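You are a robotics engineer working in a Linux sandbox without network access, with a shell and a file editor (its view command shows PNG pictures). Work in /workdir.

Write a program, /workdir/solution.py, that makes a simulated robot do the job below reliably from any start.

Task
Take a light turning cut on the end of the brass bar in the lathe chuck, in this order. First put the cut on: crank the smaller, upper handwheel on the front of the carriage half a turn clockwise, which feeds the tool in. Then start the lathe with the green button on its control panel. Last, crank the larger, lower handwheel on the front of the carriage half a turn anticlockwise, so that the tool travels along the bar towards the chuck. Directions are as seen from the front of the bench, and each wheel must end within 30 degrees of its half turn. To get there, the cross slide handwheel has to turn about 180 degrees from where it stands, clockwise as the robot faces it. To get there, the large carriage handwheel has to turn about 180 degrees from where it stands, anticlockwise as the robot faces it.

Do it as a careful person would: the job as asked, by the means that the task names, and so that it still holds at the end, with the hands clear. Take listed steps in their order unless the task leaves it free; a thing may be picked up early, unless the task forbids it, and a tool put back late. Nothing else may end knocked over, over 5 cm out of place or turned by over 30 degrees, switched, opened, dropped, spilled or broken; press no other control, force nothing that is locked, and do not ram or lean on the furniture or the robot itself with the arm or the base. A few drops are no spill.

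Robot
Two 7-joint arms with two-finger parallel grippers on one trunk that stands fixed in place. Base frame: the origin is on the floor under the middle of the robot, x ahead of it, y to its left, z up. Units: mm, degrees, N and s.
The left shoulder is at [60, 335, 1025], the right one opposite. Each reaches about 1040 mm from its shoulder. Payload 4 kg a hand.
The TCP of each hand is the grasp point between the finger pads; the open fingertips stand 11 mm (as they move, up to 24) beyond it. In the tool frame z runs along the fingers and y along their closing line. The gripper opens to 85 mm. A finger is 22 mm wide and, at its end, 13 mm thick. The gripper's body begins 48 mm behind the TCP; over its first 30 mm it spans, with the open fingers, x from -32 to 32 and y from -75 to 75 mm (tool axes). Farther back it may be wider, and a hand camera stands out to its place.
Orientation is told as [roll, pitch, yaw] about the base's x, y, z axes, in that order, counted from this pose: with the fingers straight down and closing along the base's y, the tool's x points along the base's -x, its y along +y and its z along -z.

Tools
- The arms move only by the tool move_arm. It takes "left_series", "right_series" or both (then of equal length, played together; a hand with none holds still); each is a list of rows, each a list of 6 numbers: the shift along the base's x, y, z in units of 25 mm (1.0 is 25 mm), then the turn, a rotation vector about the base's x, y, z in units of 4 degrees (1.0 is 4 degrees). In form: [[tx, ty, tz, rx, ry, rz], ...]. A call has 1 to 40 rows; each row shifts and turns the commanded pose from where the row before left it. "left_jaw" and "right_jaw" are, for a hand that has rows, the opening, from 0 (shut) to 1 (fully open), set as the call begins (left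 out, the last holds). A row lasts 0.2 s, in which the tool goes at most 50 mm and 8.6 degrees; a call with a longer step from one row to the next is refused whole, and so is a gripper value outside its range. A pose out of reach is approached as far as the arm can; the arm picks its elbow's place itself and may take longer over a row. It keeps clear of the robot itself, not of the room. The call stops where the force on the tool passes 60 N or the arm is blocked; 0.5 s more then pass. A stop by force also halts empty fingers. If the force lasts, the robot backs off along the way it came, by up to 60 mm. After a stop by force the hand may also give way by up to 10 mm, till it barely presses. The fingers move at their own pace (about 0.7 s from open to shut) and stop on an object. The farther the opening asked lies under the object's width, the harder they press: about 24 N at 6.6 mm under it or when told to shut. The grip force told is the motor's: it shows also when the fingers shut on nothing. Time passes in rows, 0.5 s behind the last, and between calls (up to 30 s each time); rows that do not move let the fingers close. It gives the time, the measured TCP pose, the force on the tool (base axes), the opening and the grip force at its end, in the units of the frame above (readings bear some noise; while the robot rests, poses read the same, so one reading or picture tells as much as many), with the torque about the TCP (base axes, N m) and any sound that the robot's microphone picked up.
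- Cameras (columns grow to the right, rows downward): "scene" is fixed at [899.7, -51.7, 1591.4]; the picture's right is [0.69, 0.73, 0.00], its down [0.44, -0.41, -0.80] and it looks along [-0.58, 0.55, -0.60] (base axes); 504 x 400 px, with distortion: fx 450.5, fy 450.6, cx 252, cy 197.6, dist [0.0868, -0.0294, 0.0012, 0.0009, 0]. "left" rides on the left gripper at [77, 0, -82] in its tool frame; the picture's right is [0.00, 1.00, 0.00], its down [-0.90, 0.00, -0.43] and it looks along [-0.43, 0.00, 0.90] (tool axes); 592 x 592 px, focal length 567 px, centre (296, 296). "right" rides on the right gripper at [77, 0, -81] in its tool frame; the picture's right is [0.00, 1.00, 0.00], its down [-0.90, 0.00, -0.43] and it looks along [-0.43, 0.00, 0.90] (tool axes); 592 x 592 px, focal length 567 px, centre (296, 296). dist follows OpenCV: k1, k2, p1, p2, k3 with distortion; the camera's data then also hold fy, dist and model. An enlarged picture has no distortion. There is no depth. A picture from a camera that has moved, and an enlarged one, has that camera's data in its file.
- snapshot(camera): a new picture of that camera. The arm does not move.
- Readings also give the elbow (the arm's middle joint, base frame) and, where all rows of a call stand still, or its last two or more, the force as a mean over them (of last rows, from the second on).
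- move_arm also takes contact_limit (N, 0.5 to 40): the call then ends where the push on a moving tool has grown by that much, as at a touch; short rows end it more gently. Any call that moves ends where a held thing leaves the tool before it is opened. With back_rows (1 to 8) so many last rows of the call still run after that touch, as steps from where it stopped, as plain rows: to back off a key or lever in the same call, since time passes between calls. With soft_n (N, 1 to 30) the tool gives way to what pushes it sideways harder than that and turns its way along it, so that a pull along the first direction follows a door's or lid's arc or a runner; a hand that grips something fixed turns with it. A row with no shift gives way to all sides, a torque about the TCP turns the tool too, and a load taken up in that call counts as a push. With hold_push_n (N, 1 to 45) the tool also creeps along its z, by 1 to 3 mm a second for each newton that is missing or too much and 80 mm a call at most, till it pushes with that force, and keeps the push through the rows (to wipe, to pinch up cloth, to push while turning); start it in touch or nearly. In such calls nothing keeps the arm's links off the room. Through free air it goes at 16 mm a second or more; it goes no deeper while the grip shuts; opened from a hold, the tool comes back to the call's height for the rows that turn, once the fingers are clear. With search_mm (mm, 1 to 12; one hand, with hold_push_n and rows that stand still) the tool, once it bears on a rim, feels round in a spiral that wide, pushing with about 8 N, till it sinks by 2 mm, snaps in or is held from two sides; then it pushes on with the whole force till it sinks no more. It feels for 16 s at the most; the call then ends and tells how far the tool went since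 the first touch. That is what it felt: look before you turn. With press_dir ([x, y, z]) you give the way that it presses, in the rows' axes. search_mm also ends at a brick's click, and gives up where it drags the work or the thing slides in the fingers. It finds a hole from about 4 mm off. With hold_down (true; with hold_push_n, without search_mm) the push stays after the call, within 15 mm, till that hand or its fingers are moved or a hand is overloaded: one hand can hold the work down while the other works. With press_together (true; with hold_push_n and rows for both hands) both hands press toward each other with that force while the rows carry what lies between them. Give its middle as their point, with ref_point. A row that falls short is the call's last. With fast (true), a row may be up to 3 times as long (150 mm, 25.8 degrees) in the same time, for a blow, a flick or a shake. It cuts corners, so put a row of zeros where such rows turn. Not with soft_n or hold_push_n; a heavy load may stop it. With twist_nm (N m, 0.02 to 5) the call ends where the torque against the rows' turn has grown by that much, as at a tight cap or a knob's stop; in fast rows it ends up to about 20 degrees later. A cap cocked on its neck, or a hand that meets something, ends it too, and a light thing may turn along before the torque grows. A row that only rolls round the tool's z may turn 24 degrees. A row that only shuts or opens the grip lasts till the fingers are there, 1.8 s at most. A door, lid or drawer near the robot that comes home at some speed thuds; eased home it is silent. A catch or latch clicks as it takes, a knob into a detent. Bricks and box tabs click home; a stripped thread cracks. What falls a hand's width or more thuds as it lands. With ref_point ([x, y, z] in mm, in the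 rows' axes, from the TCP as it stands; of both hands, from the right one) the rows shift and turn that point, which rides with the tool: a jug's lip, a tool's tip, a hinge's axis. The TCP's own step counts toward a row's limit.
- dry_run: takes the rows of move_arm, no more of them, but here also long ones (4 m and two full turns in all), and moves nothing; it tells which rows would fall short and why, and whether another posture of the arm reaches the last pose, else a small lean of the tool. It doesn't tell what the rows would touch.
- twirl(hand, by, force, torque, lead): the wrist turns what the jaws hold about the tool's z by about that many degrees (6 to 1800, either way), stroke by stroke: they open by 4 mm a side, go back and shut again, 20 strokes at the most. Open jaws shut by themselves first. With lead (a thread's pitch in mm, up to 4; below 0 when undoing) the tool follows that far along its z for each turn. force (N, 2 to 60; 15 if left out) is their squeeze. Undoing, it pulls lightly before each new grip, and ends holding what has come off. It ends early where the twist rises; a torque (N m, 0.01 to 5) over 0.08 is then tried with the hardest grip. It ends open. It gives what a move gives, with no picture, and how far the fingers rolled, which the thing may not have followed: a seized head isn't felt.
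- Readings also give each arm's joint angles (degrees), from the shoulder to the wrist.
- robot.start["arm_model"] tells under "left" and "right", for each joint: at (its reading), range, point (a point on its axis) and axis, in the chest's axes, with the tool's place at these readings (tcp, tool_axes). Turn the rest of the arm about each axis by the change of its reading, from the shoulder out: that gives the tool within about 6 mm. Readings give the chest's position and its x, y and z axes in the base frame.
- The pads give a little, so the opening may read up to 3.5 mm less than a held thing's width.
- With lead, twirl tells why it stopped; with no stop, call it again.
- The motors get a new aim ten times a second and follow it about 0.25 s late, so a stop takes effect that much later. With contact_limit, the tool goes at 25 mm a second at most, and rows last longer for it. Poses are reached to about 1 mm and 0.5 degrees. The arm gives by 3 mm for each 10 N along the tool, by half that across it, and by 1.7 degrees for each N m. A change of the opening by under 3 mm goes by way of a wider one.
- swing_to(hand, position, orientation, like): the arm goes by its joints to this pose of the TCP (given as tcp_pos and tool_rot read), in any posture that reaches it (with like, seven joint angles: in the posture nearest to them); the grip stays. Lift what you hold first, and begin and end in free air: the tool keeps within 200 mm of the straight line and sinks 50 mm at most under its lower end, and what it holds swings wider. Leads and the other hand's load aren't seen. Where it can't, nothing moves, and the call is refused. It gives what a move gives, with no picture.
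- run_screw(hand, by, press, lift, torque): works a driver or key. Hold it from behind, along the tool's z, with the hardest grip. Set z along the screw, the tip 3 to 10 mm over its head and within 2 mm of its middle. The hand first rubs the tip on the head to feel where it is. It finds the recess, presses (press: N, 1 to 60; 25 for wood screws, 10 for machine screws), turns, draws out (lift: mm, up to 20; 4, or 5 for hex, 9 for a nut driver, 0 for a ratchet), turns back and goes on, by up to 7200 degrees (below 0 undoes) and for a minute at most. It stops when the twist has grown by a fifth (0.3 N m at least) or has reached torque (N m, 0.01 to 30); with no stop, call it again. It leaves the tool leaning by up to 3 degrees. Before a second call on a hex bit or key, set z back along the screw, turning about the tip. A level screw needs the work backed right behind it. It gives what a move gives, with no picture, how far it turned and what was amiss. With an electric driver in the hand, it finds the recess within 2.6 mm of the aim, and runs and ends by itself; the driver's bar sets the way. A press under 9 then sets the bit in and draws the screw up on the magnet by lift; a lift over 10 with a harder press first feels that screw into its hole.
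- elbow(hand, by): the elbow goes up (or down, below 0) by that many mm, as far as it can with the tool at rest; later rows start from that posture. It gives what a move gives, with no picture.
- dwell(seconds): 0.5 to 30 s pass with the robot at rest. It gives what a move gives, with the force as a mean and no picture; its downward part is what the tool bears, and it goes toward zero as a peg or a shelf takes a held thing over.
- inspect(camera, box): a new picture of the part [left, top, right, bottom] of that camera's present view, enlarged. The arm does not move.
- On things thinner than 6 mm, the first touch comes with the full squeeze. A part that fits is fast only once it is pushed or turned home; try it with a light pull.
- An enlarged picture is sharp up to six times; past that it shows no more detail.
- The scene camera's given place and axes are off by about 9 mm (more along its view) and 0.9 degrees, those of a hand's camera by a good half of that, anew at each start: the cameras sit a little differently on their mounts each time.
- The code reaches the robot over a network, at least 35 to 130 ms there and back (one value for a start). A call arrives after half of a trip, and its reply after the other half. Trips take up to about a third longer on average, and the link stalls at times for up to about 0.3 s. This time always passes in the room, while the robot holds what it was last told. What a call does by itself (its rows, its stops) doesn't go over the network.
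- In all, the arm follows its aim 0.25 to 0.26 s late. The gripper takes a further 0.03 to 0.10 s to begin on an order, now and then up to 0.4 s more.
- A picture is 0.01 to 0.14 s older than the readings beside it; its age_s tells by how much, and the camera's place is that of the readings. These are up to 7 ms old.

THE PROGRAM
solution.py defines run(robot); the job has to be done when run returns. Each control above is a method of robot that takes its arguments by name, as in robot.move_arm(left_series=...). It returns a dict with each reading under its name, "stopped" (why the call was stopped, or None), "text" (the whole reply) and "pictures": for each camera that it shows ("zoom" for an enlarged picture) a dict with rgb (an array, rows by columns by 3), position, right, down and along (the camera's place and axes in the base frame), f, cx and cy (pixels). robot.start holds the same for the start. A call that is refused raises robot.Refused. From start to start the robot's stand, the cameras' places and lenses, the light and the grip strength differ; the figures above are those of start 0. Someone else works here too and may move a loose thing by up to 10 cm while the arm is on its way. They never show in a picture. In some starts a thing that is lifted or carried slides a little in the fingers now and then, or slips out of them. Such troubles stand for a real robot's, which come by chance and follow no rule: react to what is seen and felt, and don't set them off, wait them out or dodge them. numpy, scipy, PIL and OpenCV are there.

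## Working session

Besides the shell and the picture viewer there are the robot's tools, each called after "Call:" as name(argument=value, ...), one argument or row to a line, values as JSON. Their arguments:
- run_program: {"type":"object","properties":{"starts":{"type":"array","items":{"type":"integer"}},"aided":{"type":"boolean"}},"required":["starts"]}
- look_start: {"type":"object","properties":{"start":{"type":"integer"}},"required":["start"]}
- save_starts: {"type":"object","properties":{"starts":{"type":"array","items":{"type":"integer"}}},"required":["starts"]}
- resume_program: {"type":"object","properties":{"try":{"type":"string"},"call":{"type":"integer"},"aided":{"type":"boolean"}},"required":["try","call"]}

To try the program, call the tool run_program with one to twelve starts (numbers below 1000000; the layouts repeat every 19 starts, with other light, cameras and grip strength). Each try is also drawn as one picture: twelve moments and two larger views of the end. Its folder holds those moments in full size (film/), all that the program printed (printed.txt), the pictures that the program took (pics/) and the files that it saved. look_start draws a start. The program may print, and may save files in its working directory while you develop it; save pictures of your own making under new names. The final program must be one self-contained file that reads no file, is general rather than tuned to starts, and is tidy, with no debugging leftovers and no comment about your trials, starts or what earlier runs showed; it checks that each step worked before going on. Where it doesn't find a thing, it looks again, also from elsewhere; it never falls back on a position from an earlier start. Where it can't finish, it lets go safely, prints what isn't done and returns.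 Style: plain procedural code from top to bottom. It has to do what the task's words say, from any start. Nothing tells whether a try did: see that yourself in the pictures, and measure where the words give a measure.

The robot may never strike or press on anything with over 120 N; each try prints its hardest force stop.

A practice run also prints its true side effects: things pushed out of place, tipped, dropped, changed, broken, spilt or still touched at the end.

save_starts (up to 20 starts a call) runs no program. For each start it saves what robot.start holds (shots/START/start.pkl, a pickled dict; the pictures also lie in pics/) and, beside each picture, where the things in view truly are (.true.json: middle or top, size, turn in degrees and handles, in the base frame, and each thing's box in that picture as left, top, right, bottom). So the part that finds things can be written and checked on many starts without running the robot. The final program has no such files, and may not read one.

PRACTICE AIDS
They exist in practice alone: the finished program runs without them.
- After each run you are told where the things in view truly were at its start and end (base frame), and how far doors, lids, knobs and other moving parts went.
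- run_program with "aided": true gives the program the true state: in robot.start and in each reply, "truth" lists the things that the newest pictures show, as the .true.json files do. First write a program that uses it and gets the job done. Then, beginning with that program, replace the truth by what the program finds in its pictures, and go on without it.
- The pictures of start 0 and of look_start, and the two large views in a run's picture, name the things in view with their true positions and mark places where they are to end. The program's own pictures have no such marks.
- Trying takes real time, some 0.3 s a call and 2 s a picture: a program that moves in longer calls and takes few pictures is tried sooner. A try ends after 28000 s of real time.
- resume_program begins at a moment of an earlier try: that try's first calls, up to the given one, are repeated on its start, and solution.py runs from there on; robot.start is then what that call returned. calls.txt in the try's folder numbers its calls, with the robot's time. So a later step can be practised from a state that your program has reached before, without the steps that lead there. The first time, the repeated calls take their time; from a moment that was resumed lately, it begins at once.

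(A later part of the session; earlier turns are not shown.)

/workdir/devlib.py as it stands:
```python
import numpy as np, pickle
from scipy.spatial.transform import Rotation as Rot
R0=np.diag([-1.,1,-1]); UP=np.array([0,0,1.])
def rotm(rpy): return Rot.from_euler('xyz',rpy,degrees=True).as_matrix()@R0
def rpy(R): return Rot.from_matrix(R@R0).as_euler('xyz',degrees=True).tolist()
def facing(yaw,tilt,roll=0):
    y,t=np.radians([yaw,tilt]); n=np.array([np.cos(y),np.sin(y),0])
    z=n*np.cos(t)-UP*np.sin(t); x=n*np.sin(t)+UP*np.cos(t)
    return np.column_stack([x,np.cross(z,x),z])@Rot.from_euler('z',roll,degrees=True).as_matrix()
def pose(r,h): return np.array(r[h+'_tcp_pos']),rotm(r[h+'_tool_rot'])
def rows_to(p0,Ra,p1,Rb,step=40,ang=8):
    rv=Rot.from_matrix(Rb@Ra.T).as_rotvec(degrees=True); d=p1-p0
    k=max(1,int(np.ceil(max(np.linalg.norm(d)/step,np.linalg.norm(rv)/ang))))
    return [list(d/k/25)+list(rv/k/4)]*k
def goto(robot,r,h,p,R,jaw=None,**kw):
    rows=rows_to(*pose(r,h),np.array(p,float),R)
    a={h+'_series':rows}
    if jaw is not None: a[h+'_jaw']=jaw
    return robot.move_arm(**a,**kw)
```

```bash
cd /workdir; ls runs/003_start1 runs/003_start1/pics; head -30 runs/003_start1/printed.txt; cat runs/003_start1/calls.txt | cut -c1-200; cat > mont.py <<'E'
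import sys
from PIL import Image
out=sys.argv[1]; cols=int(sys.argv[2]); fs=sys.argv[3:]
ims=[Image.open(f).convert('RGB') for f in fs]
w=max(i.width for i in ims); h=max(i.height for i in ims)
M=Image.new('RGB',(w*cols,h*((len(ims)+cols-1)//cols)))
for n,i in enumerate(ims): M.paste(i,((n%cols)*w,(n//cols)*h))
M.save(out)
E
python3 mont.py pics/a.png 3 $(ls runs/003_start1/pics/*right.png | tail -6)
```

```text
runs/003_start1:
calls.txt
ex1.pkl
film
film.png
pics
printed.txt
solution.py

runs/003_start1/pics:
000_left.json
000_left.png
000_right.json
000_right.png
000_scene.json
000_scene.png
004_right.json
004_right.png
006_right.json
006_right.png
008_right.json
008_right.png
011_right.json
011_right.png
013_right.json
013_right.png
015_right.json
015_right.png
<class 'list'>
clock: 8.1
left_tcp_pos: [359.2, 112.0, 1182.1]
left_tool_rot: [0.0, 0.0, 0.0]
left_ft_force: [0.6, -0.7, 0.4]
left_moment: [-0.02, -0.02, 0.0]
left_gripper_width: 84.9
left_gripper_force: 0.1
left_joint angles: [35.3, 8.2, -0.6, 72.6, 0.1, 99.2, 144.1]
left_elbow: [110.5, 297.2, 1439.7]
right_tcp_pos: [651.3, -101.8, 1058.3]
right_tool_rot: [0.4, 80.1, -179.6]
right_ft_force: [0.6, -0.6, -0.4]
right_moment: [0.0, -0.03, 0.0]
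right_gripper_width: 85.1
right_gripper_force: 0.0
right_joint angles: [61.0, 33.1, 31.2, 121.3, -41.1, -47.1, 5.7]
right_elbow: [177.2, -133.8, 1377.0]
chest position: [-0.1, 0.1, 1024.9]
chest axes: [[1.0, 0.0, 0.0], [0.0, 1.0, 0.0], [0.0, 0.0, 1.0]]
clock: 9.1
left_tcp_pos: [359.2, 111.9, 1182.1]
left_tool_rot: [0.0, 0.0, 0.0]
left_ft_force: [-0.3, 0.1, -0.1]
left_moment: [-0.02, -0.01, 0.0]
left_gripper_width: 84.9
left_gripper_force: 0.2
left_joint angles: [35.4, 8.2, -0.6, 72.6, 0.1, 99.2, 144.0]
left_elbow: [110.5, 297.2, 1439.7]
right_tcp_pos: [651.4, -102.9, 997.6]
1 8.1 s swing_to
2 9.1 s move_arm
3 9.1 s snapshot
4 10.1 s move_arm
5 10.2 s snapshot
6 11.8 s move_arm
7 11.8 s snapshot
8 14.6 s move_arm
9 14.7 s snapshot
10 16.9 s move_arm
11 17.0 s snapshot
12 18.9 s move_arm
13 19.0 s snapshot
```

View /workdir/pics/a.png

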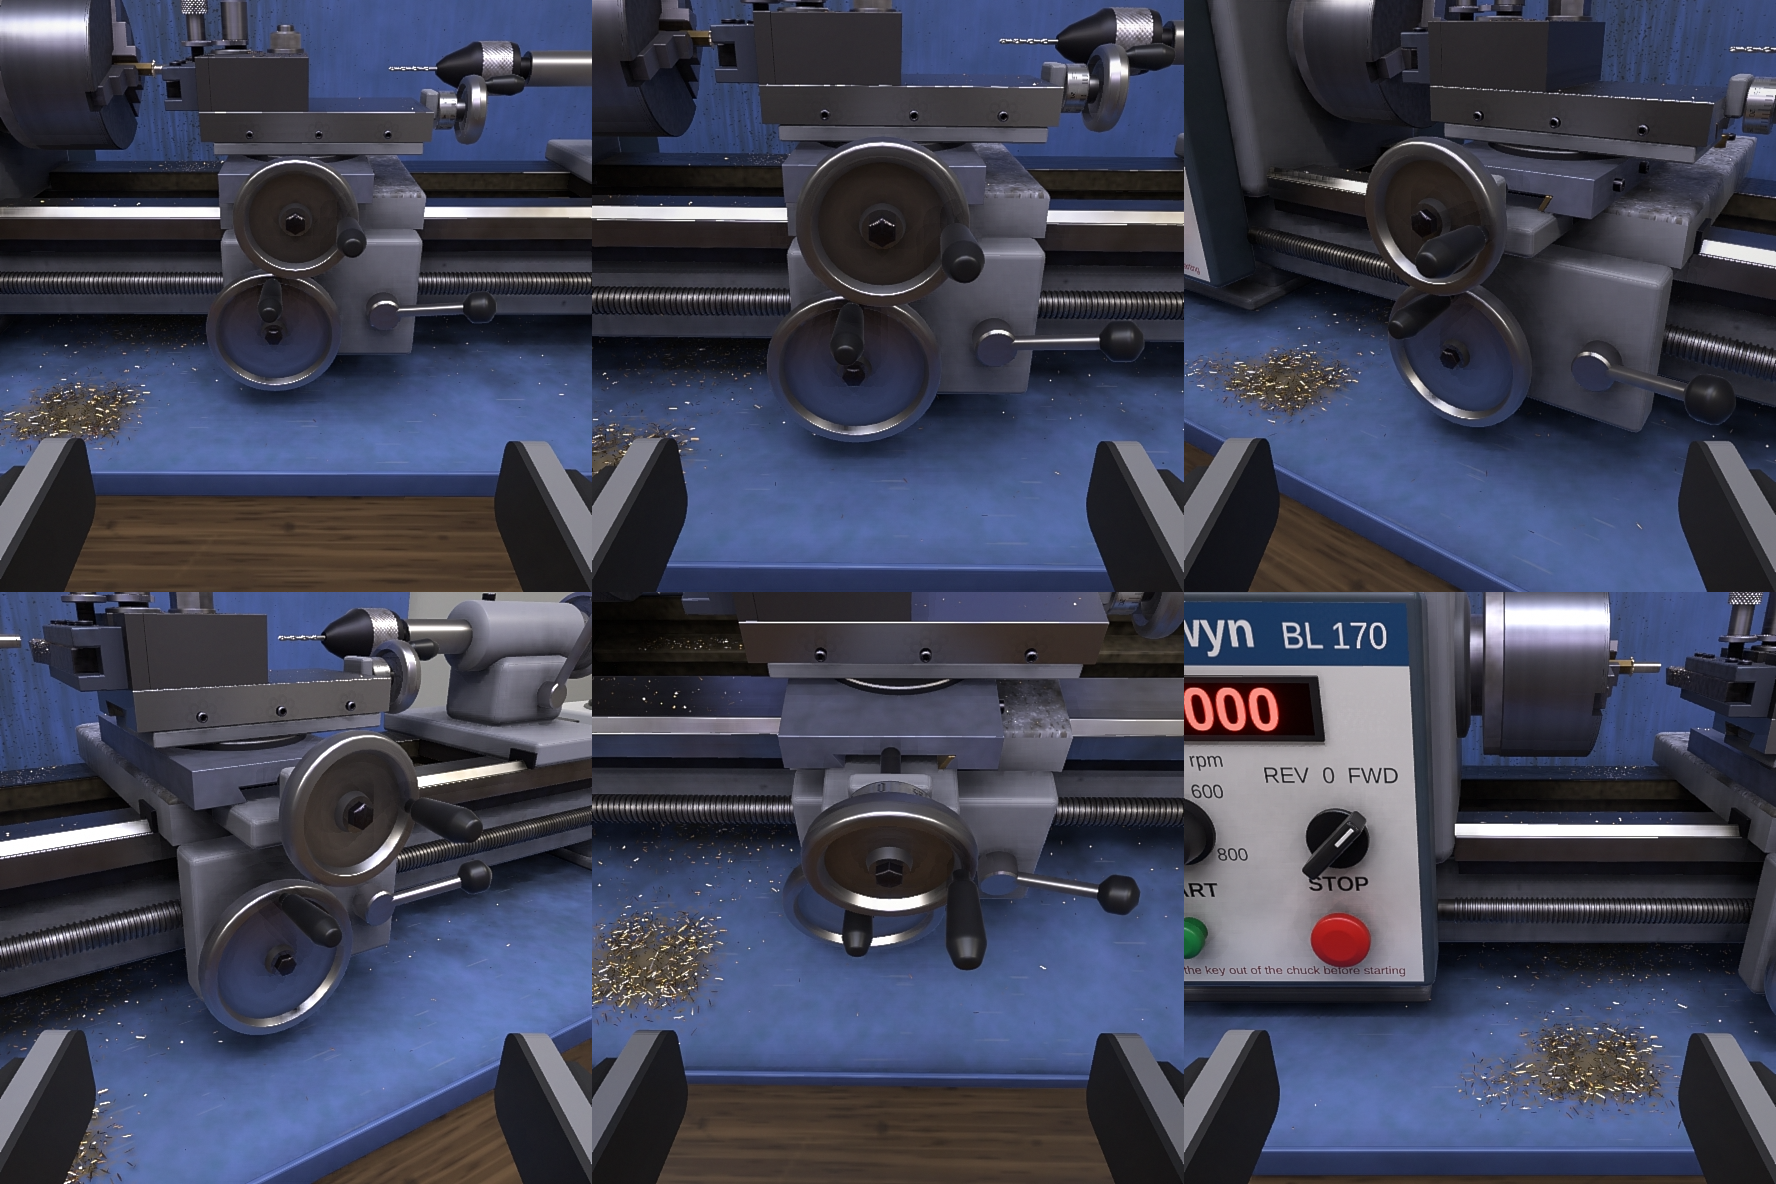

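```bash
cd /workdir; cat > meas.py <<'E'
import pickle,numpy as np,cv2
np.set_printoptions(precision=1,suppress=True,linewidth=200)
D=pickle.load(open('runs/003_start1/ex1.pkl','rb'))
P=[s['pictures']['right'] for r,s in D]
print(D[0][1].keys()); print({k:v for k,v in P[0].items() if k!='rgb'})
def ray(p,u,v):
    d=p['along']+p['right']*(u-p['cx'])/p['f']+p['down']*(v-p['cy'])/p['f']; return p['position'],d/np.linalg.norm(d)
def tri(obs):
    A=np.zeros((3,3));b=np.zeros(3)
    for i,u,v in obs:
        o,d=ray(P[i],u%592,v%592); M=np.eye(3)-np.outer(d,d);A+=M;b+=M@o
    return np.linalg.solve(A,b)
o=np.array([852,-102,998])
print('cw nut',tri([(0,294,225),(1,880,231),(2,1424,223),(3,362,815),(4,888,874)])-o)
print('lw nut',tri([(0,273,337),(1,853,376),(2,1448,357),(3,286,966)])-o)
print('cw tip',tri([(0,352,244),(1,964,266),(2,1428,263),(3,474,830),(4,967,960)])-o)
print('lw tip',tri([(0,269,315),(1,846,353),(2,1399,330),(3,331,939),(4,855,950)])-o)
print('feed ball',tri([(0,479,307),(1,1122,341),(2,1710,398),(3,476,877),(4,1118,895)])-o)
print('swarf',tri([(0,75,408),(2,1285,378),(4,655,965),(5,1590,1065)])-o)
big=[cv2.resize(P[i]['rgb'][120:460,150:490],None,fx=2.5,fy=2.5,interpolation=cv2.INTER_CUBIC) for i in (1,2,3,4)]
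cv2.imwrite('pics/a.png',np.vstack([np.hstack(big[:2]),np.hstack(big[2:])])[...,::-1])
E
python3 meas.py
```

```text
dict_keys(['stopped', 'text', 'taken', 'truth', 'pictures'])
{'position': array([ 570.3, -103.3, 1073.7]), 'right': array([-0., -1., -0.]), 'down': array([-0.4,  0. , -0.9]), 'along': array([ 0.9,  0. , -0.4]), 'f': 566.7, 'cx': 296.0, 'cy': 296.0, 'age_s': 0.034}
cw nut [-29.2  -0.5  -8.4]
lw nut [  5.9  12.6 -88.9]
cw tip [-61.7 -24.6  -7.5]
lw tip [-32.1  12.7 -55.1]
feed ball [   2.7 -104.8  -68.6]
swarf [   5.9  137.1 -143.4]
```

View /workdir/pics/a.png

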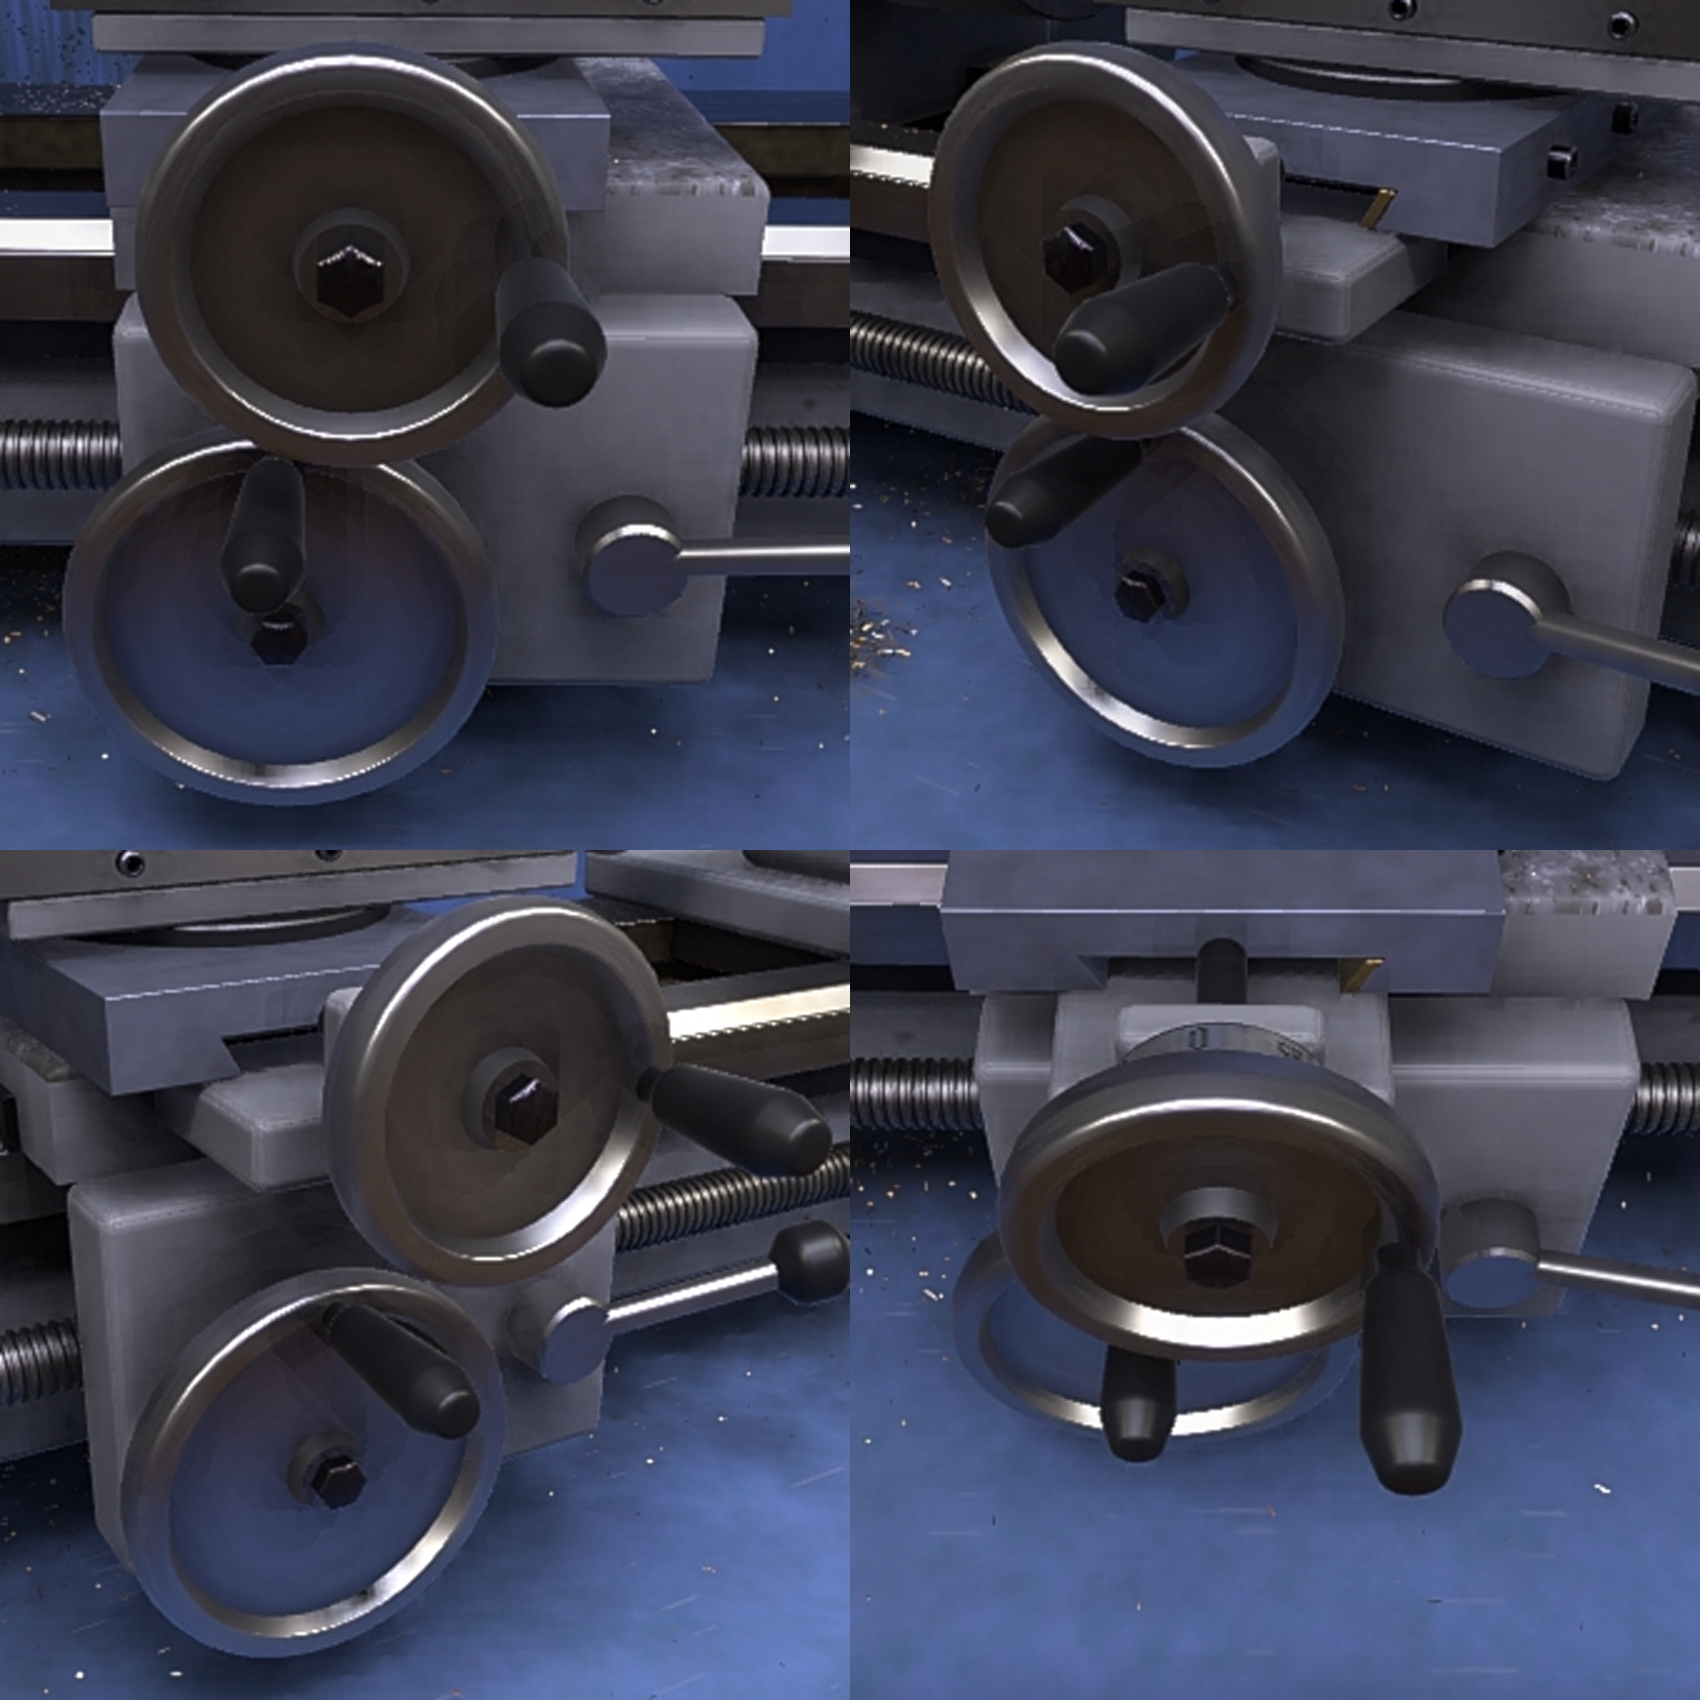

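```bash
cd /workdir; cat > kin.py <<'E'
from devlib import *
from scipy.optimize import least_squares
np.set_printoptions(precision=0,suppress=True,linewidth=200)
def fk(m,q):
    R=np.eye(3);t=np.zeros(3);pts=[]
    for a,p,d in zip(m['axis'],m['point'],np.radians(np.array(q)-m['at'])):
        p=np.array(p);pts.append(R@p+t)
        Q=Rot.from_rotvec(np.array(a)*d).as_matrix(); t=t+R@(p-Q@p); R=R@Q
    c=np.array([0,0,1025.])
    return R@m['tcp']+t+c,R@np.array(m['tool_axes']).T,np.array(pts)+c
def ik(m,p,R,q0):
    lo,hi=np.array(m['range']).T
    def res(q):
        a,b,pts=fk(m,q)
        return np.r_[a-p,Rot.from_matrix(b@R.T).as_rotvec()*300,(1450-pts[3][2])*0.004,0.5*np.maximum(0,25-np.minimum(q-lo,hi-q))*.2,q[[2,4]]*0.002]
    s=least_squares(res,np.clip(q0,lo+1,hi-1),bounds=(lo,hi),max_nfev=60)
    return s.x,np.linalg.norm(s.fun[:6]),np.minimum(s.x-lo,hi-s.x).min(),fk(m,s.x)[2][3]
if __name__=='__main__':
  for st,yaw,o in [(0,45,[603,530,998]),(2,0,[752,-102,998]),(1,0,[852,-102,998])]:
    s=pickle.load(open(f'shots/{st}/start.pkl','rb')); m=s['arm_model']['left']
    n=np.array([np.cos(np.radians(yaw)),np.sin(np.radians(yaw)),0]); l=np.cross(UP,n); W=lambda a,b,c:np.array(o)+a*n+b*l+c*UP
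    print('start',st)
    for name,p,R in [('cw pre',W(-100,-24,10),facing(yaw,15)),('cw end',W(-50,24,0),facing(yaw,15)),('lw pre',W(-80,13,-49),facing(yaw,0)),('lw',W(-20,13,-49),facing(yaw,0)),('lw mid',W(-20,50,-78),facing(yaw,15)),('lw end',W(-18,23,-108),facing(yaw,30)),
        ('btn 30',W(-40,350,-35),facing(yaw,30)),('btn 30 y-30',W(-40,370,-35),facing(yaw-30,30)),('btn 30 y+30',W(-40,330,-35),facing(yaw+30,30)),('btn 45 r90',W(-25,350,-26),facing(yaw,45,90)),('btn 45 r-90',W(-25,350,-26),facing(yaw,45,-90)),('btn 45 r180',W(-25,350,-26),facing(yaw,45,180))]:
        j1=-np.degrees(np.arctan2(p[1]-335,p[0]-60))
        best=min((ik(m,p,R,[j1,20,0,110,0,-40,j7]) for j7 in(-100,0,100)),key=lambda x:x[1]-x[2]*.1)
        print(name,best[0],'err %.1f margin %.0f'%best[1:3],best[3])
E
python3 kin.py
```

```text
start 0
cw pre [-11.  38. -42. 133. -68. -92.  24.] err 0.0 margin 12 [ 309.  387. 1360.]
cw end [-25.  40. -43. 136. -56. -89.  25.] err 0.0 margin 9 [ 297.  450. 1352.]
lw pre [ 20.  58.   7. 139. -60. -93. -17.] err 0.0 margin 6 [ 397.  216. 1250.]
lw [  8.  56.   5. 133. -50. -93.  -9.] err 0.0 margin 12 [ 407.  288. 1260.]
lw mid [-21.  51. -26. 137. -43. -92.  11.] err 0.0 margin 8 [ 360.  453. 1293.]
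lw end [-21.  42. -26. 129. -52. -65.  22.] err 0.0 margin 16 [ 320.  438. 1338.]
btn 30 [-113.   34.  -57.  141.   -1.  -37.   33.] err 0.1 margin 4 [ -38.  538. 1378.]
btn 30 y-30 [-133.   50.  -65.  119.  -50.   17.  119.] err 0.0 margin 26 [-161.  557. 1302.]
btn 30 y+30 [-75.  34. -55. 138. -60. -71.  35.] err 0.0 margin 7 [ 111.  556. 1376.]
btn 45 r90 [-102.   20.  -45.  125.   -4.   -3.  114.] err 0.0 margin 20 [  24.  464. 1422.]
btn 45 r-90 [-105.   21.  -50.  125.  140.    4.  150.] err 0.0 margin 20 [  13.  471. 1419.]
btn 45 r180 [-104.   21.  -48.  125.  -29.   -4. -131.] err 0.0 margin 20 [  17.  468. 1420.]
start 2
cw pre [ 57.  48.   1.  85. -78. -56.  47.] err 0.0 margin 60 [ 233.   68. 1305.]
cw end [ 43.  49. -11.  87. -66. -58.  45.] err 0.0 margin 58 [ 295.  116. 1301.]
lw pre [ 63.  62.  15.  91. -63. -65.  18.] err 0.0 margin 52 [ 233.    1. 1221.]
lw [ 56.  64.  12.  82. -59. -62.  22.] err 0.0 margin 55 [ 278.   19. 1207.]
lw mid [ 44.  57.  -2.  88. -59. -54.  32.] err 0.0 margin 57 [ 316.   89. 1256.]
lw end [ 45.  56.   1.  78. -85. -38.  56.] err 0.0 margin 67 [ 308.   86. 1261.]
btn 30 [ 10.  32.  -3. 115. -24. -29.  16.] err 0.0 margin 30 [ 280.  297. 1382.]
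btn 30 y-30 [-36.  42. -39. 108.  55. -17. -14.] err 0.0 margin 37 [ 281.  496. 1342.]
btn 30 y+30 [ 29.  40.  -0.  98. -91. -48.  51.] err 0.0 margin 47 [ 298.  204. 1349.]
btn 45 r90 [16. 30.  8. 99. 27.  7. 54.] err 0.0 margin 46 [ 265.  278. 1389.]
btn 45 r-90 [   4.   31.   -9.   99. -117.  -13.   23.] err 0.0 margin 46 [ 273.  319. 1388.]
btn 45 r180 [   2.   31.  -12.   99. -113.  -14.  -70.] err 0.0 margin 46 [ 275.  328. 1387.]
start 1
cw pre [ 49.  55.   1.  70. -79. -48.  56.] err 0.0 margin 68 [ 288.   72. 1268.]
cw end [ 52.  57.  20.  71. -82. -33.  49.] err 0.0 margin 69 [ 280.   55. 1255.]
lw pre [ 55.  67.  16.  76. -61. -55.  23.] err 0.1 margin 59 [ 289.   17. 1189.]
lw [ 43.  70.   1.  63. -53. -57.  34.] err 0.0 margin 56 [ 355.   65. 1166.]
lw mid [ 39.  63.   1.  69. -63. -42.  42.] err 0.0 margin 63 [ 354.   95. 1213.]
lw end [ 56.  70.  44.  57.  14.  17. -66.] err 0.1 margin 55 [ 290.    8. 1168.]
btn 30 [ 12.  40.   4.  96. -23. -17.  15.] err 0.0 margin 49 [ 329.  279. 1345.]
btn 30 y-30 [ -6.  44.   3.  88.  80. -34. -58.] err 0.0 margin 57 [ 349.  367. 1328.]
btn 30 y+30 [ 24.  49.  -1.  77. -98. -46.  67.] err 0.0 margin 68 [ 351.  206. 1302.]
btn 45 r90 [ 7. 41. -2. 77. 24. 18. 62.] err 0.0 margin 68 [ 337.  301. 1341.]
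btn 45 r-90 [  13.   41.    9.   77.    2.   17. -100.] err 0.0 margin 68 [ 332.  271. 1340.]
btn 45 r180 [ 31.  47.  44.  78. 122. -26.  34.] err 0.0 margin 53 [ 327.  175. 1311.]
```

```bash
cd /workdir; cat > mk.sh <<'E'
(cat devlib.py; sed -n '2,/^if __name__/p' kin.py | grep -v '^if __name__'; cat $1) > solution.py
E
cat > ex2.py <<'E'
np.set_printoptions(precision=1,suppress=True,linewidth=200)
def run(robot):
    r=robot.start
    T={t['name']:t for t in r['truth']}
    cw=T['cross slide handwheel']; a=np.array(cw['axis']); yaw=np.degrees(np.arctan2(a[1],a[0]))
    n=a/np.linalg.norm(a); l=np.cross(UP,n); o=np.array(cw['pivot']); B=np.array([n,l,UP])
    W=lambda a,b,c:o+a*n+b*l+c*UP
    h='left'; m=r['arm_model'][h]
    def show(tag,r): print(tag,'p',B@(pose(r,h)[0]-o),'F',B@r[h+'_ft_force'],'M',B@r[h+'_moment']*100,'w',r[h+'_gripper_width'],r[h+'_gripper_force'],r['stopped'],np.round(r[h+'_joint angles']), [x for x in r['text'].split('\n') if not x.startswith(('left_','right_','chest','clock','left joints'))])
    def swing(p,R):
        j1=-np.degrees(np.arctan2(p[1]-335,p[0]-60))
        best=min((ik(m,p,R,[j1,20,0,110,0,-40,j7]) for j7 in(-100,0,100)),key=lambda x:x[1]-x[2]*.1)
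        r=robot.swing_to(hand=h,position=p.tolist(),orientation=rpy(R),like=best[0].tolist()); show('swing',r); return r
    r=goto(robot,r,'right',[300,-400,1200],R0)
    r=swing(W(-130,-24,60),facing(yaw,20))
    r=goto(robot,r,h,W(-100,-24,12),facing(yaw,10),jaw=0.45); show('pre',r)
    d=robot.dry_run(left_series=[[0,0,0,0,0,0],[40,0,0,0,0,0]]); print(d)
    d=robot.dry_run(left_series=[[1,0,0,0,0,0]]); print(d)
    def crank(r,c,rho,a0,da,t0,t1,dz0,dz1,drift):
        def P(s):
            a=np.radians(a0+da*s); R=facing(yaw,t0+(t1-t0)*s)
            return W(c[0],c[1]-rho*np.cos(a)+drift*s,c[2]+rho*np.sin(a)+dz0+(dz1-dz0)*s)-R[:,2]*14,R
        p,R=P(0)
        r=goto(robot,r,h,p-n*45,R,jaw=0.35); show('pre',r)
        r=goto(robot,r,h,p,R,contact_limit=8); show('in',r)
        r=goto(robot,r,h,p,R); show('in',r)
        robot.snapshot(camera=h)
        r=robot.move_arm(left_series=[[0]*6]*4,left_jaw=0.1); show('grip',r)
        for k in range(12):
            rows=[]
            for j in range(3):
                rows+=rows_to(*P((k*3+j)/36),*P((k*3+j+1)/36))
            r=robot.move_arm(left_series=rows); show('arc %d'%(k*15+15),r); 
            if k%4==3:
                s=robot.snapshot(camera=h); print([(t['name'],t['now'],B@(t['pivot']-o)) for t in s['truth'] if 'handwheel' in t['name']])
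            if r['stopped']: break
        r=robot.move_arm(left_series=[[0]*6]*3,left_jaw=0.35); show('open',r)
        p,R=pose(r,h)
        r=goto(robot,r,h,p-R[:,2]*55,R); show('out',r)
        return r
    r=crank(r,(-43,0,0),24,0,-180,10,10,0,0,0)
    r=goto(robot,r,h,W(-110,13,-48),facing(yaw,0))
    r=crank(r,(-12,13,-80),34,90,180,0,28,-2,2,0)
    r=goto(robot,r,h,W(-130,100,20),facing(yaw,30))
    r=swing(W(-60,350,-20),facing(yaw-10,20))
    robot.snapshot(camera=h)
    r=goto(robot,r,h,W(-60,390,-40),facing(yaw-45,10)); robot.snapshot(camera=h)
E
sh mk.sh ex2.py
```

```text
(no output)
```

Call:
run_program(
  starts=[1],
  aided=true,
)

```text
start 1: the program ran to its end; ended at 70 s after 53 calls; force stops 0; side effects: none; picture: runs/004_start1/film.png
truly, at the start (base frame, mm): cross slide handwheel middle [832.0, -104.0, 998.0], turned to 0.0 degrees (shut 0.0, open 360.0); green start button middle [874.0, 248.0, 932.0], slid to -0.0 (shut 0.0, open 5.0); large carriage handwheel middle [866.0, -89.0, 920.0], turned to 90.0 degrees (shut 0.0, open 360.0); stepped brass bar middle [1010.0, 23.0, 1052.0], turned 0.0 degrees
truly, at the end (base frame, mm): cross slide handwheel middle [832.0, -97.0, 998.0], turned to 170.7 degrees (shut 0.0, open 360.0); green start button middle [874.0, 248.0, 932.0], slid to -0.0 (shut 0.0, open 5.0); large carriage handwheel middle [866.0, -84.0, 919.0], turned to 22.2 degrees (shut 0.0, open 360.0); stepped brass bar middle [1010.0, 23.0, 1052.0], turned 0.0 degrees; speed dial middle [873.0, 242.0, 987.0], turned to 40.0 degrees (shut -120.0, open 120.0); red stop button middle [873.0, 168.0, 932.0], slid to -0.0 (shut 0.0, open 5.0); direction switch middle [872.0, 165.0, 985.0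], turned to 45.0 degrees (shut -45.0, open 45.0); red isolator switch middle [790.0, 444.0, 930.0], turned to 90.0 degrees (shut 0.0, open 90.0); belt door middle [1014.0, 341.0, 1015.0], turned to 0.0 degrees (shut 0.0, open 88.0); chuck key middle [778.0, 559.0, 866.0], turned 92.0 degrees; black rubber mat middle [1016.0, 201.0, 1127.0], turned -90.0 degrees; lathe chuck middle [1009.0, 62.0, 1052.0], turned to -0.0 degrees (shut 0.0, open 360.0); chuck jaw middle [988.0, 25.0, 1046.0], slid to 0.0 (shut -1.0, open 9.0); clean spare tool holder middle [786.0, 639.0, 897.0], turned -80.0 degrees; chuck jaw middle [1026.0, 25.0, 1036.0], slid to 0.0 (shut -1.0, open 9.0); chuck jaw middle [1015.0, 25.0, 1074.0], slid to -0.0 (shut -1.0, open 9.0)
truly, parts that move: cross slide handwheel turns from 0 (shut) to 360 (open) degrees: 0 at the start, 0 to 170.8 on the way, 170.7 at the end; green start button slides from 0 (shut) to 5 (open) mm: -0 at the start, -0 to -0 on the way, -0 at the end; large carriage handwheel turns from 0 (shut) to 360 (open) degrees: 90 at the start, 8.5 to 90 on the way, 22.2 at the end; feed lever turns from 0 (shut) to 50 (open) degrees: 0 at the start, 0 to 0.1 on the way, 0.1 at the end; tool post lever turns from 0 (shut) to 90 (open) degrees: 0 at the start, 0 to 0 on the way, 0 at the end; top slide slides from -8 (shut) to 30 (open) mm: -0 at the start, -0 to -0 on the way, 0 at the end; small top slide handwheel turns from 0 (shut) to 360 (open) degrees: 0 at the start, -0.5 to 0 on the way, -0.5 at the end; cross slide slides from -20 (shut) to 12 (open) mm: 0 at the start, 0 to 0.9 on the way, 0.9 at the end
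 []
in p [-26.   13.1 -48. ] F [-0.1  0.8  0.5] M [0. 0. 0.] w 30.1 0.0 None [ 48.  70.  13.  65. -59. -52.  29.] []
grip p [-27.1  13.1 -48.6] F [-1.   1.4  0.4] M [2. 1. 2.] w 12.5 12.2 None [ 48.  70.  13.  65. -59. -52.  29.] []
arc 15 p [-27.2  18.7 -48.2] F [ 4.3 -3.2  0.3] M [-2.  3.  2.] w 12.5 11.7 None [ 48.  68.  12.  67. -60. -50.  30.] []
arc 30 p [-27.4  24.9 -48.7] F [ 1.2 -3.8  0.6] M [-6. -1. -2.] w 12.5 12.2 None [ 47.  66.  12.  68. -60. -48.  31.] []
arc 45 p [-27.2  32.4 -51.2] F [ 1.7 -3.9  1.3] M [-9.  0. -2.] w 12.5 12.3 None [ 46.  65.  11.  70. -61. -46.  32.] []
arc 60 p [-27.3  39.4 -57.2] F [-1.  -2.5  3. ] M [-4. -1. -1.] w 12.5 12.0 None [ 46.  64.  11.  71. -61. -44.  32.] []
[('cross slide handwheel', 170.8, array([0., 2., 0.])), ('large carriage handwheel', 44.5, array([ 34.,  15., -80.])), ('small top slide handwheel', -0.0, array([ 95., -85.,  34.]))]
arc 75 p [-27.3  44.6 -64.2] F [-1.   0.4  4. ] M [-1. -2.  0.] w 12.5 12.1 None [ 45.  64.  10.  71. -64. -42.  35.] []
arc 90 p [-27.2  47.5 -69.3] F [-4.5  3.2  6.4] M [-3. -6. -1.] w 12.5 12.3 None [ 44.  63.  10.  71. -65. -40.  37.] []
arc 105 p [-27.1  50.5 -77.9] F [-7.   7.7  6.7] M [ 0. -4. 10.] w 12.5 12.6 None [ 44.  63.   9.  70. -68. -38.  40.] []
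arc 120 p [-25.4  51.1 -81.4] F [-7.5 11.2 10.2] M [-4. -7.  2.] w 12.0 12.0 None [ 43.  62.   9.  69. -72. -36.  44.] []
[('cross slide handwheel', 170.8, array([0., 4., 0.])), ('large carriage handwheel', 8.6, array([ 34.,  17., -80.])), ('small top slide handwheel', -0.1, array([ 95., -83.,  34.]))]
arc 135 p [-22.3  51.2 -86.8] F [-5.9 15.7  8.9] M [-11.  -7.   0.] w 12.0 11.7 None [ 42.  63.   8.  67. -76. -35.  50.] []
arc 150 p [-20.   50.6 -91.6] F [-10.1  23.5  10.7] M [-31. -15. -26.] w 13.0 14.6 None [ 41.  63.   6.  65. -81. -34.  56.] []
arc 165 p [ -29.2   14.6 -107.7] F [-1.8 -0.1 -0.2] M [3. 0. 3.] w 8.5 0.0 stopped in row 3 (left hand): the held thing left the tool; the commanded pose is now the measured one [ 41.  64.   2.  61. -88. -33.  65.] ['stopped in row 3 (left hand): the held thing left the tool; the commanded pose is now the measured one']
open p [ -28.2   16.3 -107.3] F [ 0.  -0.5  0. ] M [-2. -3.  2.] w 29.2 0.1 None [ 41.  64.   2.  61. -88. -34.  65.] []
out p [-78.9  16.6 -80.9] F [ 0.  -0.2 -1. ] M [-1.  0.  0.] w 29.2 0.0 None [ 45.  57.   3.  72. -84. -36.  58.] []
swing p [-59.7 349.7 -19.9] F [ 0.3  0.2 -0.8] M [-1.  1. -1.] w 29.2 0.1 None [  4.  40.   0. 106.   9. -37.  -6.] []
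```

```bash
cd /workdir; head -32 runs/004_start1/printed.txt | cut -c1-420; ls runs/004_start1/pics/*png;  python3 mont.py pics/a.png 4 $(ls runs/004_start1/pics/*left.png | tail -n +2)
```

```text
swing p [-130.3  -24.    59.8] F [ 0.   0.1 -0.1] M [5. 1. 1.] w 84.9 0.0 None [ 52.  47.   2.  71. -92. -46.  70.] []
pre p [-100.1  -27.1   10.6] F [ 0.3  0.1 -0.7] M [-3.  1. -1.] w 38.4 0.1 None [ 54.  57.   9.  71. -76. -48.  48.] []
{'stopped': None, 'text': 'left hand would fall short: row 2 (row 2: joint 4 at its end (1 is at the shoulder); short by 809.0 mm and 0.0 degrees; no clear posture reaches the last pose from here)', 'left hand would fall short': 'row 2 (row 2: joint 4 at its end (1 is at the shoulder); short by 809.0 mm and 0.0 degrees; no clear posture reaches the last pose from here)', 'truth': [{'name': 'cross slide handwheel', 'c
{'stopped': None, 'text': 'every row is in reach', 'every row is in reach': '', 'truth': [{'name': 'cross slide handwheel', 'centre': [832.0, -104.0, 998.0], 'handles': [[813.0, -126.0, 998.0]], 'moves': 'turns', 'axis': [1.0, 0.0, 0.0], 'pivot': [852.0, -102.0, 998.0], 'now': 0.0, 'shut_open': [0.0, 360.0]}, {'name': 'green start button', 'centre': [874.0, 248.0, 932.0], 'handles': [[867.0, 248.0, 932.0]], 'moves': 
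pre p [-100.9  -22.3    4.5] F [-0.6  0.1  0. ] M [ 1.  6. -2.] w 30.5 0.2 None [ 54.  57.   9.  72. -75. -48.  46.] []
in p [-56.5 -23.    2.2] F [ 0.1 -1.   0.2] M [ 0. -3.  1.] w 30.5 0.1 None [ 51.  61.   9.  64. -77. -44.  51.] []
in p [-57.1 -23.6   2.7] F [ 0.1 -0.9  0. ] M [ 4. -1.  2.] w 30.5 0.0 None [ 50.  60.   9.  64. -76. -44.  51.] []
grip p [-57.3 -24.    2.6] F [0.6 0.5 0. ] M [ 5.  5. -1.] w 12.1 12.4 None [ 50.  60.   9.  64. -76. -44.  51.] []
arc 15 p [-57.4 -23.7  -1.5] F [-1.7 -1.6  2.2] M [5. 1. 0.] w 12.1 11.9 None [ 50.  61.   9.  64. -76. -44.  50.] []
arc 30 p [-57.2 -22.9  -6.5] F [ 0.9 -3.   3.6] M [6. 0. 0.] w 12.1 12.5 None [ 51.  61.   9.  64. -75. -44.  49.] []
arc 45 p [-57.1 -21.2 -11.2] F [ 2.  -5.4  2.5] M [ 6. -2. -2.] w 12.1 11.5 None [ 50.  62.   9.  65. -74. -44.  48.] []
arc 60 p [-57.2 -16.8 -19.2] F [ 3.8 -6.3  0.3] M [ 9. -2. -2.] w 12.1 11.3 None [ 50.  62.  10.  66. -73. -44.  46.] []
[('cross slide handwheel', 46.0, array([0., 0., 0.])), ('large carriage handwheel', 89.9, array([ 34.,  13., -80.])), ('small top slide handwheel', 0.0, array([ 94., -88.,  34.]))]
arc 75 p [-57.7 -11.4 -24.7] F [ 5.9 -6.3 -0.5] M [ 8.  0. -1.] w 12.1 11.7 None [ 50.  62.  10.  68. -72. -44.  44.] []
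arc 90 p [-57.8  -4.  -27.1] F [ 2.6 -5.5 -0.3] M [ 7.  0. -3.] w 12.1 12.3 None [ 50.  61.  10.  69. -70. -44.  43.] []
arc 105 p [-58.2   3.8 -26.4] F [ 3.6 -4.6  0.3] M [10.  3.  0.] w 12.1 11.8 None [ 50.  60.  10.  71. -69. -44.  41.] []
arc 120 p [-58.4   9.1 -23.4] F [ 2.5 -3.2  0.3] M [ 5.  2. -4.] w 12.1 12.3 None [ 50.  60.  10.  72. -69. -44.  41.] []
[('cross slide handwheel', 112.9, array([0., 0., 0.])), ('large carriage handwheel', 89.8, array([ 34.,  13., -80.])), ('small top slide handwheel', -0.0, array([ 95., -88.,  34.]))]
arc 135 p [-58.4  14.2 -20. ] F [ 2.8 -2.3 -0.4] M [5. 3. 0.] w 12.1 12.2 None [ 49.  59.  11.  73. -68. -44.  40.] []
arc 150 p [-58.6  18.2 -15.4] F [ 2.6 -3.5 -0.5] M [ 7.  2. -1.] w 12.1 12.2 None [ 49.  58.  11.  73. -68. -43.  40.] []
arc 165 p [-58.5  22.2  -7.9] F [-1.3 -2.2  1. ] M [9. 7. 1.] w 12.1 12.7 None [ 49.  58.  11.  74. -68. -43.  40.] []
arc 180 p [-58.6  23.5  -1.5] F [-3.1 -1.8  0.1] M [4. 3. 2.] w 12.1 12.0 None [ 49.  57.  11.  74. -68. -43.  41.] []
[('cross slide handwheel', 170.5, array([0., 0., 0.])), ('large carriage handwheel', 89.7, array([ 34.,  13., -80.])), ('small top slide handwheel', -0.0, array([ 95., -88.,  34.]))]
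open p [-56.8  24.8   2.8] F [0.9 0.4 0.7] M [-1.  0.  1.] w 30.1 0.1 None [ 49.  56.  11.  74. -68. -42.  41.] []
out p [-109.9   25.6   12.8] F [-1.   0.2  0.4] M [-2.  2. -3.] w 30.1 0.1 None [ 53.  52.  10.  83. -67. -47.  37.] []
pre p [-73.1  10.7 -47.3] F [0.  0.5 0.3] M [0. 2. 1.] w 30.1 0.0 None [ 52.  67.  12.  74. -59. -57.  26.] []
in p [-24.5  14.9 -49.4] F [ 0.7  0.5 -0.6] M [ 2.  2. -1.] w 30.1 0.0 None [ 48.  70.  13.  65. -59. -52.  29.] []
in p [-26.   13.1 -48. ] F [-0.1  0.8  0.5] M [0. 0. 0.] w 30.1 0.0 None [ 48.  70.  13.  65. -59. -52.  29.] []
grip p [-27.1  13.1 -48.6] F [-1.   1.4  0.4] M [2. 1. 2.] w 12.5 12.2 None [ 48.  70.  13.  65. -59. -52.  29.] []
arc 15 p [-27.2  18.7 -48.2] F [ 4.3 -3.2  0.3] M [-2.  3.  2.] w 12.5 11.7 None [ 48.  68.  12.  67. -60. -50.  30.] []
arc 30 p [-27.4  24.9 -48.7] F [ 1.2 -3.8  0.6] M [-6. -1. -2.] w 12.5 12.2 None [ 47.  66.  12.  68. -60. -48.  31.] []
arc 45 p [-27.2  32.4 -51.2] F [ 1.7 -3.9  1.3] M [-9.  0. -2.] w 12.5 12.3 None [ 46.  65.  11.  70. -61. -46.  32.] []
runs/004_start1/pics/000_left.png
runs/004_start1/pics/000_right.png
runs/004_start1/pics/000_scene.png
runs/004_start1/pics/011_left.png
runs/004_start1/pics/018_left.png
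runs/004_start1/pics/024_left.png
runs/004_start1/pics/030_left.png
runs/004_start1/pics/038_left.png
runs/004_start1/pics/045_left.png
runs/004_start1/pics/051_left.png
runs/004_start1/pics/061_left.png
runs/004_start1/pics/063_left.png
```

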